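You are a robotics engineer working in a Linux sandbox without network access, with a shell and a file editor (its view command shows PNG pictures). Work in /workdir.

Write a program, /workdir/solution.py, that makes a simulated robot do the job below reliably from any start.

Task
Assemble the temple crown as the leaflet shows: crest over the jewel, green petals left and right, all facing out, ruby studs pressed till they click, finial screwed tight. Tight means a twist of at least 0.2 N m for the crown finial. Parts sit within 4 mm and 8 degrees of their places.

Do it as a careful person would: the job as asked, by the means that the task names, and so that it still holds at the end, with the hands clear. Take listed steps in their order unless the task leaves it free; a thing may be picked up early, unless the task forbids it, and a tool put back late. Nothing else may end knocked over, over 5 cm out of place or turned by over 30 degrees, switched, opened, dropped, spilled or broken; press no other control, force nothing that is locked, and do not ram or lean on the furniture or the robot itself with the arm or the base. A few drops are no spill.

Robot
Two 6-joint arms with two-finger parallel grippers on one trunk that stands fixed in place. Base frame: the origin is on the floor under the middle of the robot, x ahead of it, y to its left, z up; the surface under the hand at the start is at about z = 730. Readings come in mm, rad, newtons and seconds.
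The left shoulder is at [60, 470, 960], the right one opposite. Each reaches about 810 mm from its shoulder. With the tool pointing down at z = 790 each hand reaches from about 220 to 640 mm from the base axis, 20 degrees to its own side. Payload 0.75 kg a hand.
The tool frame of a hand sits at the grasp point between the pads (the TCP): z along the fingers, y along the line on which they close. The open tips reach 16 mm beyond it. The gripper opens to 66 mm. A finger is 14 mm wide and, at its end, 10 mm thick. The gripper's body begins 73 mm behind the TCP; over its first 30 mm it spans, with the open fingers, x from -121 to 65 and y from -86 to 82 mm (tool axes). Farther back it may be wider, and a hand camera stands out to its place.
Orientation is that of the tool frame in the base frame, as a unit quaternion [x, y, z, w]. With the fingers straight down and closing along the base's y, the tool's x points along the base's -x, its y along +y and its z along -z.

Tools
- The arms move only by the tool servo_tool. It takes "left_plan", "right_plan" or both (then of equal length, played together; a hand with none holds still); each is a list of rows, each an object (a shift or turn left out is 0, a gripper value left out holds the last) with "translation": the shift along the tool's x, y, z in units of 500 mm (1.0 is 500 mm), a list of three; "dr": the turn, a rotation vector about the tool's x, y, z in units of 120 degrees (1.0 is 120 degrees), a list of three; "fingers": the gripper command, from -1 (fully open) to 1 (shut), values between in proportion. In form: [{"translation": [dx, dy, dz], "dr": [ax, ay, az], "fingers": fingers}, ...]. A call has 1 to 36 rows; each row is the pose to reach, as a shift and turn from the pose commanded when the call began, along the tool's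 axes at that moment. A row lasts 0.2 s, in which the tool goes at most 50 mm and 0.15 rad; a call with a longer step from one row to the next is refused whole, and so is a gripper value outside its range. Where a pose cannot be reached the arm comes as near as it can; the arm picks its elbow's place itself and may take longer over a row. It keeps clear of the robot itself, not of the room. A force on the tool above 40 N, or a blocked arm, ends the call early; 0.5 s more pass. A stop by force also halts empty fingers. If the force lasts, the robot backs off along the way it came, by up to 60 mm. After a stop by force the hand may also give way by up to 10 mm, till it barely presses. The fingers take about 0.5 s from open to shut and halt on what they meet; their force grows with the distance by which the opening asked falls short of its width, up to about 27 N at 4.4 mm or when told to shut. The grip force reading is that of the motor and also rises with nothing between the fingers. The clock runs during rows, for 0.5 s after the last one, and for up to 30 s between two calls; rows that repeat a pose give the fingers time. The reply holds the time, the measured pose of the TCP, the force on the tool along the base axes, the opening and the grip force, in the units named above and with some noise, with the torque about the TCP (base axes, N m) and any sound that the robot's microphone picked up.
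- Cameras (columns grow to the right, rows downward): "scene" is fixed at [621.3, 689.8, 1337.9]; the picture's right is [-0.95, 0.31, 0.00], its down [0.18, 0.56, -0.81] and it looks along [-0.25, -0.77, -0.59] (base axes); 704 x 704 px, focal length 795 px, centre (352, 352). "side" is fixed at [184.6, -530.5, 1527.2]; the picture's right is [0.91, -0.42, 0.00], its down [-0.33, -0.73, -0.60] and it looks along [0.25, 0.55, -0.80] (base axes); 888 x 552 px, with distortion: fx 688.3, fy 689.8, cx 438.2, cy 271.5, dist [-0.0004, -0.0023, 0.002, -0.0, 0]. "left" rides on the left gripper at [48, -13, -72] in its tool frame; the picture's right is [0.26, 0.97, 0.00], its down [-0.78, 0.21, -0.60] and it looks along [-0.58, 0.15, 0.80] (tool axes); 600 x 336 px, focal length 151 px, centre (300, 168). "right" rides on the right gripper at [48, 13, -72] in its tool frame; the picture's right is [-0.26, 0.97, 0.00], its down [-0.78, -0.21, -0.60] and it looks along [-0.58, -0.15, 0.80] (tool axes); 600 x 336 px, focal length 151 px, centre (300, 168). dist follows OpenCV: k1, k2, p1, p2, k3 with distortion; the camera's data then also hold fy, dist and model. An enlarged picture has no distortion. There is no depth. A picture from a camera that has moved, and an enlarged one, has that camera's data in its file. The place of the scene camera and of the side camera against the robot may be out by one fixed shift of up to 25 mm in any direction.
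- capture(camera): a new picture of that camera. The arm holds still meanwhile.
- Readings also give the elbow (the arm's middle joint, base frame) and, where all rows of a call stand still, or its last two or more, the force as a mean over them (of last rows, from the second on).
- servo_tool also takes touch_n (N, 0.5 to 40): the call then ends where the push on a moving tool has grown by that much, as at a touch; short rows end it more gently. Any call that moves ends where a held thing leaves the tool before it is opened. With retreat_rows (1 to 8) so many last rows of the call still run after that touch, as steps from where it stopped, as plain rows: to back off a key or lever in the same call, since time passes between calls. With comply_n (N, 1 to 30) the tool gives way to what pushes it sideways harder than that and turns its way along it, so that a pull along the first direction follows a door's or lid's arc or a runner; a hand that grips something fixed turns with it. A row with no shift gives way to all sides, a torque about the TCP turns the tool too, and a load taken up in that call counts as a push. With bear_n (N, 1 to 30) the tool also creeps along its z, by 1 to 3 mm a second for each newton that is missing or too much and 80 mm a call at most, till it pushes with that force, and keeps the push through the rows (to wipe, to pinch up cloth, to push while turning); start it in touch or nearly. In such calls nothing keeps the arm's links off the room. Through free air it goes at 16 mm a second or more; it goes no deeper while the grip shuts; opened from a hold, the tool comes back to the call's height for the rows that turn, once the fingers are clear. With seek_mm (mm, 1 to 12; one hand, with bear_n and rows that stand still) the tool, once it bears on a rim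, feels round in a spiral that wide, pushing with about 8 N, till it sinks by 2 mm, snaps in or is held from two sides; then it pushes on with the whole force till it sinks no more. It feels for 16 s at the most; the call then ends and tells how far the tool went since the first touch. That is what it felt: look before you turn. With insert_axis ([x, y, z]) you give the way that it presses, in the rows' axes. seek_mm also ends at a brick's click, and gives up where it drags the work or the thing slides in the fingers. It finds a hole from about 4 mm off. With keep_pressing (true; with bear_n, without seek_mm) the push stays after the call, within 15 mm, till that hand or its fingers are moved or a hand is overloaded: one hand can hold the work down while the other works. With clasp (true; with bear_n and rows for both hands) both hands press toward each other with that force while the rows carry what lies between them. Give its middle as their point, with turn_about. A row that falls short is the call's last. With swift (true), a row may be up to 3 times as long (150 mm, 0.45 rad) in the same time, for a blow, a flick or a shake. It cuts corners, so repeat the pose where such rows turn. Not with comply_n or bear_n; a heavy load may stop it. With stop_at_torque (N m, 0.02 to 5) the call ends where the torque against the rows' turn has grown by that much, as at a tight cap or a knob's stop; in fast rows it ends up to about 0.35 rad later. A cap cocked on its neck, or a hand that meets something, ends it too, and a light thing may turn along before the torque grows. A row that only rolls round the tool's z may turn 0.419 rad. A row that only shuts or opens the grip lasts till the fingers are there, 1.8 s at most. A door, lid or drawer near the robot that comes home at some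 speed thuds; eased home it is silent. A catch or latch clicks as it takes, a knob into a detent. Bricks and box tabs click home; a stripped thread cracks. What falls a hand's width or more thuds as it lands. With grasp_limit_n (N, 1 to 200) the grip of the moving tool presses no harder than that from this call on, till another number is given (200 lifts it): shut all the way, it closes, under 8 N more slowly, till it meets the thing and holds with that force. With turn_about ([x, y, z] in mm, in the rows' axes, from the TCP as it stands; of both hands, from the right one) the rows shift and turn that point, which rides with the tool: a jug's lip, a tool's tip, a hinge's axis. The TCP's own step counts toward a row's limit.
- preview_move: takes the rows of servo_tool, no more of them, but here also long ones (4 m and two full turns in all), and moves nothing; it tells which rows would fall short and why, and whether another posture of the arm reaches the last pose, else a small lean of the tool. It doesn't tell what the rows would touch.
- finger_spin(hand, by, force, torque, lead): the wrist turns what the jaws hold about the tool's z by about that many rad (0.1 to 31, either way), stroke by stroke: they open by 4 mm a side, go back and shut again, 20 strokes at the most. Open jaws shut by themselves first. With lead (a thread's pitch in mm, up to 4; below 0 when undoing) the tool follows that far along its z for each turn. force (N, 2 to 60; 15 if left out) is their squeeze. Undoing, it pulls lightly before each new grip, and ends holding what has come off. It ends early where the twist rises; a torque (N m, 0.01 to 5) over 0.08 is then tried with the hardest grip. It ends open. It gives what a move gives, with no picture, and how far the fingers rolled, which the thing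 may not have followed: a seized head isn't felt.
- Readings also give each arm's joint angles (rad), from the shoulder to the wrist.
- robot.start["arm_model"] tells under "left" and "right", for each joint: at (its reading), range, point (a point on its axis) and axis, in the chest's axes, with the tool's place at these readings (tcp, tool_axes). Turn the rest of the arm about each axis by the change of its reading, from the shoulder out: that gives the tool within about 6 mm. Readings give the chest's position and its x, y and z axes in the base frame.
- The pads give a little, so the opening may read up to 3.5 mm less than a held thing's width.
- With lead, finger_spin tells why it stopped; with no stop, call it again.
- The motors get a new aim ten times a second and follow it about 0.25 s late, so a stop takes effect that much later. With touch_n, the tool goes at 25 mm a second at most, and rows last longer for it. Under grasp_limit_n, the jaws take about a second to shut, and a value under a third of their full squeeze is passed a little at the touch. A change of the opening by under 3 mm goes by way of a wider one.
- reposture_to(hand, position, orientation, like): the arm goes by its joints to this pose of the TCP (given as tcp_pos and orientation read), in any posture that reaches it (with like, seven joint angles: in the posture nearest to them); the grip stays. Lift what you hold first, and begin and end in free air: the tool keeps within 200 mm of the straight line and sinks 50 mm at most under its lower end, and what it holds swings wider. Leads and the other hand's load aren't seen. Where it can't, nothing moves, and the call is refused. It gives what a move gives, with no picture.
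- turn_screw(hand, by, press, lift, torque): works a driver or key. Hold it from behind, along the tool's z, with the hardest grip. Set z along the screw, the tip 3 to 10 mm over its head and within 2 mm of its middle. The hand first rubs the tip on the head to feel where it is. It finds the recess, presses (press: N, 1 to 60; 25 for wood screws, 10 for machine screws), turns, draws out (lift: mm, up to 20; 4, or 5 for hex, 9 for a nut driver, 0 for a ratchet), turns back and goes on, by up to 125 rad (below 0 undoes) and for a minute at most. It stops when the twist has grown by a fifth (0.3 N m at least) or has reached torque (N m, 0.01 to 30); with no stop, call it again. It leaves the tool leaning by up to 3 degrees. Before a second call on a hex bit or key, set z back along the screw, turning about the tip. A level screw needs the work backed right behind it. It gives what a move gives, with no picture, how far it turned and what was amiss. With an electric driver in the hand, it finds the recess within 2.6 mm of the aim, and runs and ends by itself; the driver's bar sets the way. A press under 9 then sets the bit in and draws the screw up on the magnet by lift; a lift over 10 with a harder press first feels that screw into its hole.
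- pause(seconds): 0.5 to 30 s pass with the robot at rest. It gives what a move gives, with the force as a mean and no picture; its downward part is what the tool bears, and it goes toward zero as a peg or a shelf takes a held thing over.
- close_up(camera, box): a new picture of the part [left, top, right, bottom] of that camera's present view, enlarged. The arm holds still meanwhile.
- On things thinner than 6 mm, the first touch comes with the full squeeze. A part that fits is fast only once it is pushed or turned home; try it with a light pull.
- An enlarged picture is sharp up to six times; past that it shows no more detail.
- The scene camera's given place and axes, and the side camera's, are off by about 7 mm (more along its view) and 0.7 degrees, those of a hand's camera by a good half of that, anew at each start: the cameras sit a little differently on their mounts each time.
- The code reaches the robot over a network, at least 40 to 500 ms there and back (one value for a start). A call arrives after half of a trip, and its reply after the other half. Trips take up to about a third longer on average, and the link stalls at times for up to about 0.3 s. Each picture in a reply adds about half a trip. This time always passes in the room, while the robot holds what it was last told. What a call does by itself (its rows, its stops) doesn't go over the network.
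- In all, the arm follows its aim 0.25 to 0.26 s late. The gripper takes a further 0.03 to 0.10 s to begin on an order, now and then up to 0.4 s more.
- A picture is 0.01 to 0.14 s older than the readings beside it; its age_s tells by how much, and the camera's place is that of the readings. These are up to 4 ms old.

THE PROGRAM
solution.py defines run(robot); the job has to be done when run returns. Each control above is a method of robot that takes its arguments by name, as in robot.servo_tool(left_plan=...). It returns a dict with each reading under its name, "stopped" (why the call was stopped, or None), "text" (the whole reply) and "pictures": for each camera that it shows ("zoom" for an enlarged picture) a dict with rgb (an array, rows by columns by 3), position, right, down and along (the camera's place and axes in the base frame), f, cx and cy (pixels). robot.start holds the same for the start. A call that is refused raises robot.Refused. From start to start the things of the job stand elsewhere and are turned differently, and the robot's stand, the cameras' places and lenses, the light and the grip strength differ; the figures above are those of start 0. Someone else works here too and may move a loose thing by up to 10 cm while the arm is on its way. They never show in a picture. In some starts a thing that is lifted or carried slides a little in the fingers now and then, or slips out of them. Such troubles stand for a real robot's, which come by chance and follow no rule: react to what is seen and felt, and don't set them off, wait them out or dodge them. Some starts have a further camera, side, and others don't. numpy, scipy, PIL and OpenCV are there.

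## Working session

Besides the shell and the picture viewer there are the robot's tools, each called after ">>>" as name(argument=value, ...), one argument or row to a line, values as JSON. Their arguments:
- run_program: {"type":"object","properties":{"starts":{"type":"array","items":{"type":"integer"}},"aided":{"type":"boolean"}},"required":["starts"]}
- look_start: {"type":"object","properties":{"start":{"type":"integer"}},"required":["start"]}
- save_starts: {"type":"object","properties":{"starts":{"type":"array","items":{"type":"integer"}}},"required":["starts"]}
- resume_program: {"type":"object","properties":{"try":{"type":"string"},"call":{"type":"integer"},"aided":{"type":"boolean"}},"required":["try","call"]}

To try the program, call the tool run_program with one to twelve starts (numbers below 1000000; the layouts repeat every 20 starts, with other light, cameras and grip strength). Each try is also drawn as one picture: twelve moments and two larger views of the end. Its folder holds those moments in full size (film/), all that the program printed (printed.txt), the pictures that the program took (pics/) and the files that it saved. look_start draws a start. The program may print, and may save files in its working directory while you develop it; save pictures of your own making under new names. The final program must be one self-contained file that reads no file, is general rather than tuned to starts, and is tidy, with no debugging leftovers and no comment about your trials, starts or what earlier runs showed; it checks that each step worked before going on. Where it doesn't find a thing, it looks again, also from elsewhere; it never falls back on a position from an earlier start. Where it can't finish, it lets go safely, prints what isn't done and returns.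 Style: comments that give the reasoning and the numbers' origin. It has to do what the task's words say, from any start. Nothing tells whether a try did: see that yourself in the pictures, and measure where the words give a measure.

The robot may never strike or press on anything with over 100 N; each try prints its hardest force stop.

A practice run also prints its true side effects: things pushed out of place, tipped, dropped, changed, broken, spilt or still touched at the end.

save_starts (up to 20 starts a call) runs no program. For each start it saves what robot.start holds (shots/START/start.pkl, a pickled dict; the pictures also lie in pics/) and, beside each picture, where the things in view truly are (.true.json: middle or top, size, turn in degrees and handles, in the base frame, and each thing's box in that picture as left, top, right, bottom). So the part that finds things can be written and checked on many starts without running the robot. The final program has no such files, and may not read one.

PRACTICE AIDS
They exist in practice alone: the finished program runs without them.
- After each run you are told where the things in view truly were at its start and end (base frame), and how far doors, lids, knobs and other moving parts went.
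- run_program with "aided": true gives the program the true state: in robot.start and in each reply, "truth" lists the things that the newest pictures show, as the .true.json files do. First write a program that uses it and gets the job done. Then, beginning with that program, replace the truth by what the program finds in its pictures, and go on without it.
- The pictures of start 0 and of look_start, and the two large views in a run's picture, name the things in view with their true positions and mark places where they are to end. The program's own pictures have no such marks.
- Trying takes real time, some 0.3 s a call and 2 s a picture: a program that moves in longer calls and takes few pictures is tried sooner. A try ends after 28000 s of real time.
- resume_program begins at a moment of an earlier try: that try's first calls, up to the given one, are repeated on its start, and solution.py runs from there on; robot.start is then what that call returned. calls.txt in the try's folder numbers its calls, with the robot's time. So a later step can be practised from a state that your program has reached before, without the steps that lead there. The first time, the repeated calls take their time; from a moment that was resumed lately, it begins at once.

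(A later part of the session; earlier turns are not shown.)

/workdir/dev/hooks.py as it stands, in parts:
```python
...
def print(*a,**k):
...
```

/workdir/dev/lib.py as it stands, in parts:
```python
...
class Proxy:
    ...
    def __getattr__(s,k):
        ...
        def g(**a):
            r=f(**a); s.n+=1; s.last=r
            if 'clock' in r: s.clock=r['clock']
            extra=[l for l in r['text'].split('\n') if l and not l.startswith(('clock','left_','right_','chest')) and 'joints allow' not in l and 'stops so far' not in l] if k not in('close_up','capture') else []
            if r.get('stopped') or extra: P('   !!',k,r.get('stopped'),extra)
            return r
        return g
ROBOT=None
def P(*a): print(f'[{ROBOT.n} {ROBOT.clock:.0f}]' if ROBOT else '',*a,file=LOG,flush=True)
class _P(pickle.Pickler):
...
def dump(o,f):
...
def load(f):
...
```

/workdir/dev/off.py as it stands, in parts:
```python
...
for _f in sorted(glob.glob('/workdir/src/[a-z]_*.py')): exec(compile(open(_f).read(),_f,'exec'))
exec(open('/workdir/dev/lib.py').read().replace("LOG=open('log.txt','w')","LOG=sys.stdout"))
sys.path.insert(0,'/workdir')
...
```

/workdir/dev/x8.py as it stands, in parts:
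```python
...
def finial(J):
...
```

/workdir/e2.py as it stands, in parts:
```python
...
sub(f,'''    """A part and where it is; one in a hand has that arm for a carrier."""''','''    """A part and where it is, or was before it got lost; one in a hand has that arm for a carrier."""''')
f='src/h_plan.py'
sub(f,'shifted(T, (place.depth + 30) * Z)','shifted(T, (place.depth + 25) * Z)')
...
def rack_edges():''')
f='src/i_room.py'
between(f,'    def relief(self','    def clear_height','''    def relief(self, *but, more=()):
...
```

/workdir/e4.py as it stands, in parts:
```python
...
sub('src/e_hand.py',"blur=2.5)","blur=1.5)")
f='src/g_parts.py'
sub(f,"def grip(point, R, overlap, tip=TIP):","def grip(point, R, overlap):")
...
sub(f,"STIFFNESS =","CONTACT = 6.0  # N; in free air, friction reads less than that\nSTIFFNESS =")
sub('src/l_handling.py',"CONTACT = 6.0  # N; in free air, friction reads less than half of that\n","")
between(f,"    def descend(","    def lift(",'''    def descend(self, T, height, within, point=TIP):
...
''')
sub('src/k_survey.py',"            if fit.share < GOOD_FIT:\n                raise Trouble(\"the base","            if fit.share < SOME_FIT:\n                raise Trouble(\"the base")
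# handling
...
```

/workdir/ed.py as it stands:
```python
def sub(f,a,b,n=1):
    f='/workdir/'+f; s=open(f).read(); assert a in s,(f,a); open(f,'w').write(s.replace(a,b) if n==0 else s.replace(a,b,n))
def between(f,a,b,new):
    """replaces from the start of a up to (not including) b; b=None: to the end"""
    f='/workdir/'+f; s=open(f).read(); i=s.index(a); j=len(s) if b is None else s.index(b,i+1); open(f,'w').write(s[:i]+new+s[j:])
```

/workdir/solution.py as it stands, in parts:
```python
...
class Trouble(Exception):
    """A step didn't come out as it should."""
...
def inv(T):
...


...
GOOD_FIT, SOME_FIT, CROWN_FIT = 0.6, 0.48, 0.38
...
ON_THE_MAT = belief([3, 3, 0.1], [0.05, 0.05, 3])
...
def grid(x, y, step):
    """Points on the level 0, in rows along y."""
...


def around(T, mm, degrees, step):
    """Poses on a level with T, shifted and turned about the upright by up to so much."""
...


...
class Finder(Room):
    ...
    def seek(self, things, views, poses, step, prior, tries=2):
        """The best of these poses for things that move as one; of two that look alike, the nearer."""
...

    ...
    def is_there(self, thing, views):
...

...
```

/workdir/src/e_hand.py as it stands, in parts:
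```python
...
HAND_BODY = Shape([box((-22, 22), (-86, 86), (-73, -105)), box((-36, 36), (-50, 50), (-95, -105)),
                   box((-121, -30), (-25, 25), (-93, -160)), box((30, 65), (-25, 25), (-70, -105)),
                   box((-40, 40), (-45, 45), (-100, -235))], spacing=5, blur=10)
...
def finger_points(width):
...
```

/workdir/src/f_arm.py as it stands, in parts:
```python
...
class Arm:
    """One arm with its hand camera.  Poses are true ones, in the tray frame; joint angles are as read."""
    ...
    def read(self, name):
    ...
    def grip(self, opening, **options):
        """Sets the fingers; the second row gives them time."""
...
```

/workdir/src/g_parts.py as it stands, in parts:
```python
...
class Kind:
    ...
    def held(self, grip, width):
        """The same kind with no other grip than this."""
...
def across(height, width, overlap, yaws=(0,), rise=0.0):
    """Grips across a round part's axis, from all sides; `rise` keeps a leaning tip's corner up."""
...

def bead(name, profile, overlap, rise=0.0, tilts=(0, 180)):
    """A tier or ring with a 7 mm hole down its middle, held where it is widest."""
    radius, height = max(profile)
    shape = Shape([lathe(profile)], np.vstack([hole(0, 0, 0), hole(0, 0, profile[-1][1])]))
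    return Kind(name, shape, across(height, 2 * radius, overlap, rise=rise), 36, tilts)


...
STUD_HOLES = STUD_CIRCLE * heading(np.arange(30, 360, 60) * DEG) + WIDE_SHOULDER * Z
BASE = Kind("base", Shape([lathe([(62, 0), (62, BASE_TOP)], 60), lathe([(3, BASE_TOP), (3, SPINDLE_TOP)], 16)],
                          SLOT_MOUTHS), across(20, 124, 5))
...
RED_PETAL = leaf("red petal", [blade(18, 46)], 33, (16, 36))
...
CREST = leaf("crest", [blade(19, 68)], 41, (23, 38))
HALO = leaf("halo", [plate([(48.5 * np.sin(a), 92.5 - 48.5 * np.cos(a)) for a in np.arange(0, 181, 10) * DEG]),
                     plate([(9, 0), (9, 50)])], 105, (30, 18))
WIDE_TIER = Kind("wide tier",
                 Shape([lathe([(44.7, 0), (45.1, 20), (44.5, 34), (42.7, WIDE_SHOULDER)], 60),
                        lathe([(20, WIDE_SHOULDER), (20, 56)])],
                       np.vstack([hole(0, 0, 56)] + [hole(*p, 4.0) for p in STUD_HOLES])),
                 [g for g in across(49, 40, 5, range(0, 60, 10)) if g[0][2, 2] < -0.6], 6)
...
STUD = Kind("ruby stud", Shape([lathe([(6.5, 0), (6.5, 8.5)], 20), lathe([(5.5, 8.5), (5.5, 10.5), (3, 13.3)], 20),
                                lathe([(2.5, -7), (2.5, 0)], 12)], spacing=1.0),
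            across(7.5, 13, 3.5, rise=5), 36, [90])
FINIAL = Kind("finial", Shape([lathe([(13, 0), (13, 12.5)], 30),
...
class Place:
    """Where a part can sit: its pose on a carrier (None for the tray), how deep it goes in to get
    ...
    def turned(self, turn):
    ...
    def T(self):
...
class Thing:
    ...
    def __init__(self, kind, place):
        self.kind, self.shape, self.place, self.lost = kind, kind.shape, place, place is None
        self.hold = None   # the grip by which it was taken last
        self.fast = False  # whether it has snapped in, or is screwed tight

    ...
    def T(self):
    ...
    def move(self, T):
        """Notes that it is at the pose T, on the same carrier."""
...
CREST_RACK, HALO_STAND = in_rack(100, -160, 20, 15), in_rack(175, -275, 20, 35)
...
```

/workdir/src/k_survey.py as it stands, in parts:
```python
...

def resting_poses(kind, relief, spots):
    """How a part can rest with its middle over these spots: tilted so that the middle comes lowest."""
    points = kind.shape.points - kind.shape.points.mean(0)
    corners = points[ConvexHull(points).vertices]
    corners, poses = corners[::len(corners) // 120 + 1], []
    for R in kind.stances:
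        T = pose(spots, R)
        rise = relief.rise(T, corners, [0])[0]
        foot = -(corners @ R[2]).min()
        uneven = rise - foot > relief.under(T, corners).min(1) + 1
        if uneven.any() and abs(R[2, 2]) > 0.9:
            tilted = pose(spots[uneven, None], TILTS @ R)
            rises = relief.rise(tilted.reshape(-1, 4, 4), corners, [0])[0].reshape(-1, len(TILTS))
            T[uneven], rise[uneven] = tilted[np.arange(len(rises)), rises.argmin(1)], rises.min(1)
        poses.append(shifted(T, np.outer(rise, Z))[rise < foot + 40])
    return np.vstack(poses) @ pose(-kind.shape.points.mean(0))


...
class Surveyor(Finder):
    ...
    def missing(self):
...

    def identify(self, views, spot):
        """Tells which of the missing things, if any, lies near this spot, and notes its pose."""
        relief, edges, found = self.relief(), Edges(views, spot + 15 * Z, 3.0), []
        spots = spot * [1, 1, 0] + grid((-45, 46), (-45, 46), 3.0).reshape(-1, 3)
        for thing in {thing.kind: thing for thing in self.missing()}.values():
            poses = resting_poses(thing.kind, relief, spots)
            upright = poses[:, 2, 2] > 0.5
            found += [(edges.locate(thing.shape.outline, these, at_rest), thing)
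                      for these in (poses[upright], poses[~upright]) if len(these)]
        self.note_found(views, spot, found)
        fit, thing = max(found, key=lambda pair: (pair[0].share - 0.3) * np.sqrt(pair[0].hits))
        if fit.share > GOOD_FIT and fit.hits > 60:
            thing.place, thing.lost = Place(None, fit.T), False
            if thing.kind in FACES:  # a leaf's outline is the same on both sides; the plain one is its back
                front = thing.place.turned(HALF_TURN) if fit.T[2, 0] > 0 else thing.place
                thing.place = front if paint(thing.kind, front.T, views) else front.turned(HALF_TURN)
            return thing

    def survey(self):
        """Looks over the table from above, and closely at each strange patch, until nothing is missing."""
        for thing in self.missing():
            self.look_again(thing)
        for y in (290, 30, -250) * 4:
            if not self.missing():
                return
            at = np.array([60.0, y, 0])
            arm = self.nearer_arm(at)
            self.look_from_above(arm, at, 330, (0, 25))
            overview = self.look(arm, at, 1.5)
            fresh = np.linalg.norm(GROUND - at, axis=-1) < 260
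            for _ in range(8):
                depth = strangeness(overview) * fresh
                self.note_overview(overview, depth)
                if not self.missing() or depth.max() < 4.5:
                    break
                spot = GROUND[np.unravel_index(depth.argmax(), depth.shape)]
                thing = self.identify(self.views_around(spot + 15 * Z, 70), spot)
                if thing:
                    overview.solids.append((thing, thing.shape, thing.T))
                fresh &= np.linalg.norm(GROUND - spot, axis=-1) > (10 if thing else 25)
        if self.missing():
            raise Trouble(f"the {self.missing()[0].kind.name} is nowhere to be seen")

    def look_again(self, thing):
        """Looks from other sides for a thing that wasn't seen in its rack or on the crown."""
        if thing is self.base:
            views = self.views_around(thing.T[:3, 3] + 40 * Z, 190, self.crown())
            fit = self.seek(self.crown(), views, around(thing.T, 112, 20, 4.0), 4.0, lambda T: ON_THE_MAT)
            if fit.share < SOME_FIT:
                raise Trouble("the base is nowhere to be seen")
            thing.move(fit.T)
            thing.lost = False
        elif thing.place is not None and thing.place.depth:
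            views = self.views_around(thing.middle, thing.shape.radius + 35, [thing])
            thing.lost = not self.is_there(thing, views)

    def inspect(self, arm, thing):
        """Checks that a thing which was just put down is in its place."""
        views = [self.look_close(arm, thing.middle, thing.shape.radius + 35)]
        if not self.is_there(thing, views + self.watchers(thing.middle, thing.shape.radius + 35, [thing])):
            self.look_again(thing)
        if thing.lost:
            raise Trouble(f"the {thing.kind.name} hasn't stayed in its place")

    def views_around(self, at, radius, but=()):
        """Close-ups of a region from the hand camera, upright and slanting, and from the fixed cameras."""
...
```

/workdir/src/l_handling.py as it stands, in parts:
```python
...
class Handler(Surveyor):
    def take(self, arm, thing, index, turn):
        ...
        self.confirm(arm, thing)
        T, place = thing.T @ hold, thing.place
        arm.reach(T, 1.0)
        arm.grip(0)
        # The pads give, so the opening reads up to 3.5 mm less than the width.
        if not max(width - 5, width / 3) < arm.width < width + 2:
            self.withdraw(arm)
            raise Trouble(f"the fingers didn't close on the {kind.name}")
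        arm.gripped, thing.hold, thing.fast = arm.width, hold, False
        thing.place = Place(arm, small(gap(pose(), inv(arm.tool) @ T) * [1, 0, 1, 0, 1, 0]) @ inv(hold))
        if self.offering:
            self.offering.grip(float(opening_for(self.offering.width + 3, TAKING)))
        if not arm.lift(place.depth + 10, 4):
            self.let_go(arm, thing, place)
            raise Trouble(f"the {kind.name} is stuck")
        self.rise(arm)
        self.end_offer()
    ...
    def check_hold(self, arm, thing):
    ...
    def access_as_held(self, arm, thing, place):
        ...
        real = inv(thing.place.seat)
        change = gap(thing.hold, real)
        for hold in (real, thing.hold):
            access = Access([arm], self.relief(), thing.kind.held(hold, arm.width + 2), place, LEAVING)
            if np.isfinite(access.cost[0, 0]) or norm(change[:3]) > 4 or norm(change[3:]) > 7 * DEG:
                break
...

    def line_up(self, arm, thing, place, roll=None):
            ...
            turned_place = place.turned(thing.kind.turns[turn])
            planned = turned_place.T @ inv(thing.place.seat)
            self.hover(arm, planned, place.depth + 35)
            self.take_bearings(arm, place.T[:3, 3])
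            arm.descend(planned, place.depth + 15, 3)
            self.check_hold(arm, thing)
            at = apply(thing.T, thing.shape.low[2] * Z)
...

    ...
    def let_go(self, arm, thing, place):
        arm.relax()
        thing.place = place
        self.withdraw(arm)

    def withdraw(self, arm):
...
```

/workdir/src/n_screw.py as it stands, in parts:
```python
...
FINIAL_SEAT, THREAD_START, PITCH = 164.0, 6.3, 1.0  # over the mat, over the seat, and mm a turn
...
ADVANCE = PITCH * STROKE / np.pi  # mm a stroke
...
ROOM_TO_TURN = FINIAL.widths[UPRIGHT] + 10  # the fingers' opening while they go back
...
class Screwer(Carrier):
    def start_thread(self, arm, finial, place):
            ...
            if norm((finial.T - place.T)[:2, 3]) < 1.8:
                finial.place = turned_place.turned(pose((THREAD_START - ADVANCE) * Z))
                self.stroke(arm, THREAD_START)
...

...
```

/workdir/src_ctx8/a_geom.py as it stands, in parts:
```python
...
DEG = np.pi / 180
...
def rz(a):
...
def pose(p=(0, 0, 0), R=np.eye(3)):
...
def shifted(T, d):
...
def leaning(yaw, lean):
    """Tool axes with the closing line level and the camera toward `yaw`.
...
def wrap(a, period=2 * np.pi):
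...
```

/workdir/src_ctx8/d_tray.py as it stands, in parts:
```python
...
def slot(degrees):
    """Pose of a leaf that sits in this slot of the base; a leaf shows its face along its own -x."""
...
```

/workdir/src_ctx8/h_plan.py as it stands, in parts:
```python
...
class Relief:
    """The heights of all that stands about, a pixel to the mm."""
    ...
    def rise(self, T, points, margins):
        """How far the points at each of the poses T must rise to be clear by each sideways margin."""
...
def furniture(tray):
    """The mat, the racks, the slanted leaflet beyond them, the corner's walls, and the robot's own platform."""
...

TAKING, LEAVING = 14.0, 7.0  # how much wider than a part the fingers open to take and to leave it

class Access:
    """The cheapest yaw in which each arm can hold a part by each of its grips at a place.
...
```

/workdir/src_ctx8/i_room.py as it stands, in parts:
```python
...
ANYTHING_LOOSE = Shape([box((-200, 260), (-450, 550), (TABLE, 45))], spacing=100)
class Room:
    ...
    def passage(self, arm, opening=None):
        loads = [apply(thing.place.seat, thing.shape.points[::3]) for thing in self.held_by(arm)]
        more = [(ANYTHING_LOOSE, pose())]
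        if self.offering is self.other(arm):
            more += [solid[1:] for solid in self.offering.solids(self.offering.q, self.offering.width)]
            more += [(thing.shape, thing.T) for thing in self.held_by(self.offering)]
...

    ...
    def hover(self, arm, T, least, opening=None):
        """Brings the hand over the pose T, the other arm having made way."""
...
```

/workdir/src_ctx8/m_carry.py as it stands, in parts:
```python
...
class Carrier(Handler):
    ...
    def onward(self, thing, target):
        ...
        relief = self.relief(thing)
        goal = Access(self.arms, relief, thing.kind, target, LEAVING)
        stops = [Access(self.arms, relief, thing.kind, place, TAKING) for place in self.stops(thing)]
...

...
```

View /workdir/start0/pics/000_scene.png

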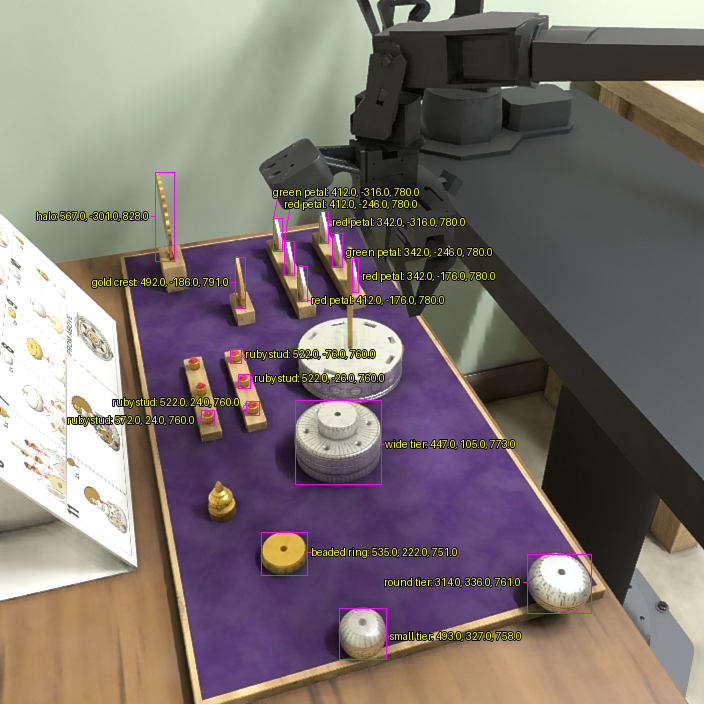

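View /workdir/v/leaf.png

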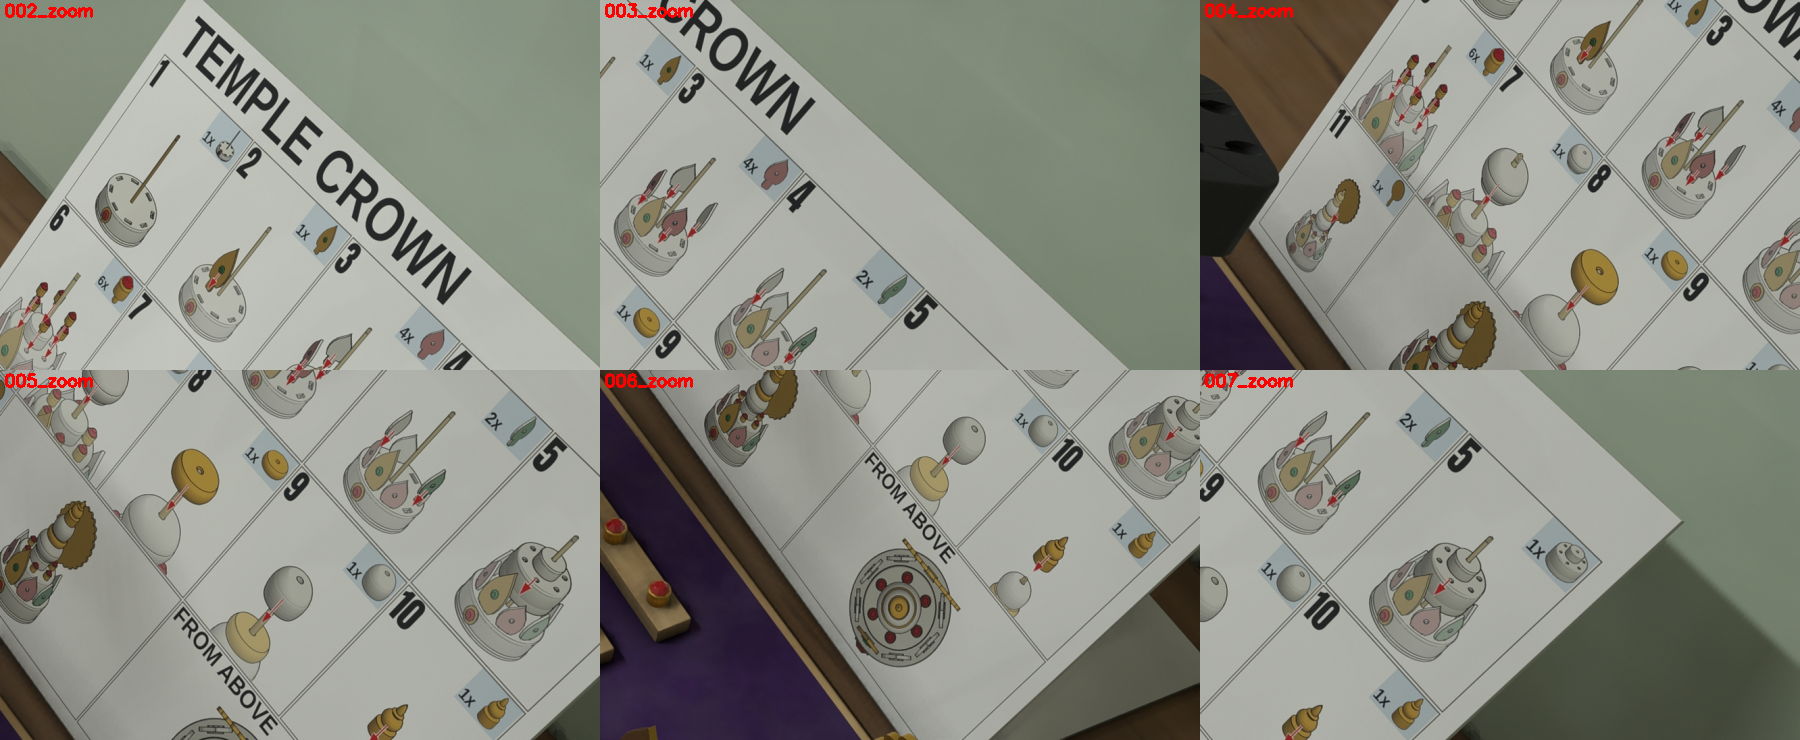

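```bash
cd /workdir; grep "DONE wide" runs/020_*/log.txt | cut -c1-200; ls runs/00[2-5]_start0/ runs/00[2-5]_start0/pics | head -70 | tr '\n' ' '
```

```text
runs/020_start0/log.txt:[455 672] DONE wide tier truth [([392.0, -28.0, 809.0], -31.0, 0)] model [391.9 -28.  809.2] base [-0.3 -1.9] -1.2 cpu 148
runs/020_start1/log.txt:[485 927] DONE wide tier truth [([345.0, 27.0, 809.0], 151.0, 0)] model [345.5  27.5 809.3] base [3.4 3.2] 0.0 cpu 159
runs/020_start10/log.txt:[470 747] DONE wide tier truth [([342.0, -73.0, 809.0], 89.0, 0)] model [342.1 -73.7 809. ] base [0.6 2.2] -1.5 cpu 183
runs/020_start14/log.txt:[443 704] DONE wide tier truth [([389.0, 26.0, 809.0], 90.0, 0)] model [389.2  26.3 809.1] base [-2.3  2. ] -0.1 cpu 150
runs/020_start5/log.txt:[428 717] DONE wide tier truth [([343.0, -76.0, 809.0], -90.0, 0)] model [343.4 -76.  809.1] base [ 1.7 -0.1] -0.3 cpu 153
runs/020_start8/log.txt:[424 673] DONE wide tier truth [([392.0, -26.0, 809.0], -28.0, 0)] model [391.8 -25.8 809.2] base [-0.2  0.1] 0.4 cpu 131
runs/002_start0/: calls.txt film film.png pics printed.txt solution.py  runs/002_start0/pics: 000_left.json 000_left.png 000_right.json 000_right.png 000_scene.json 000_scene.png 000_side.json 000_side.png 001_zoom.json 001_zoom.png 002_zoom.json 002_zoom.png 003_zoom.json 003_zoom.png 004_zoom.json 004_zoom.png 005_zoom.json 005_zoom.png 006_zoom.json 006_zoom.png 007_zoom.json 007_zoom.png 008_zoom.json 008_zoom.png 009_zoom.json 009_zoom.png 010_zoom.json 010_zoom.png 011_zoom.json 011_zoom.png 012_zoom.json 012_zoom.png 013_zoom.json 013_zoom.png 014_zoom.json 014_zoom.png 015_zoom.json 015_zoom.png 016_zoom.json 016_zoom.png 017_zoom.json 017_zoom.png  runs/003_start0/: calls.txt film film.png pics printed.txt solution.py  runs/003_start0/pics: 000_left.json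 000_left.png 000_right.json 000_right.png 000_scene.json 000_scene.png 000_side.json 000_side.png 003_zoom.json 
```

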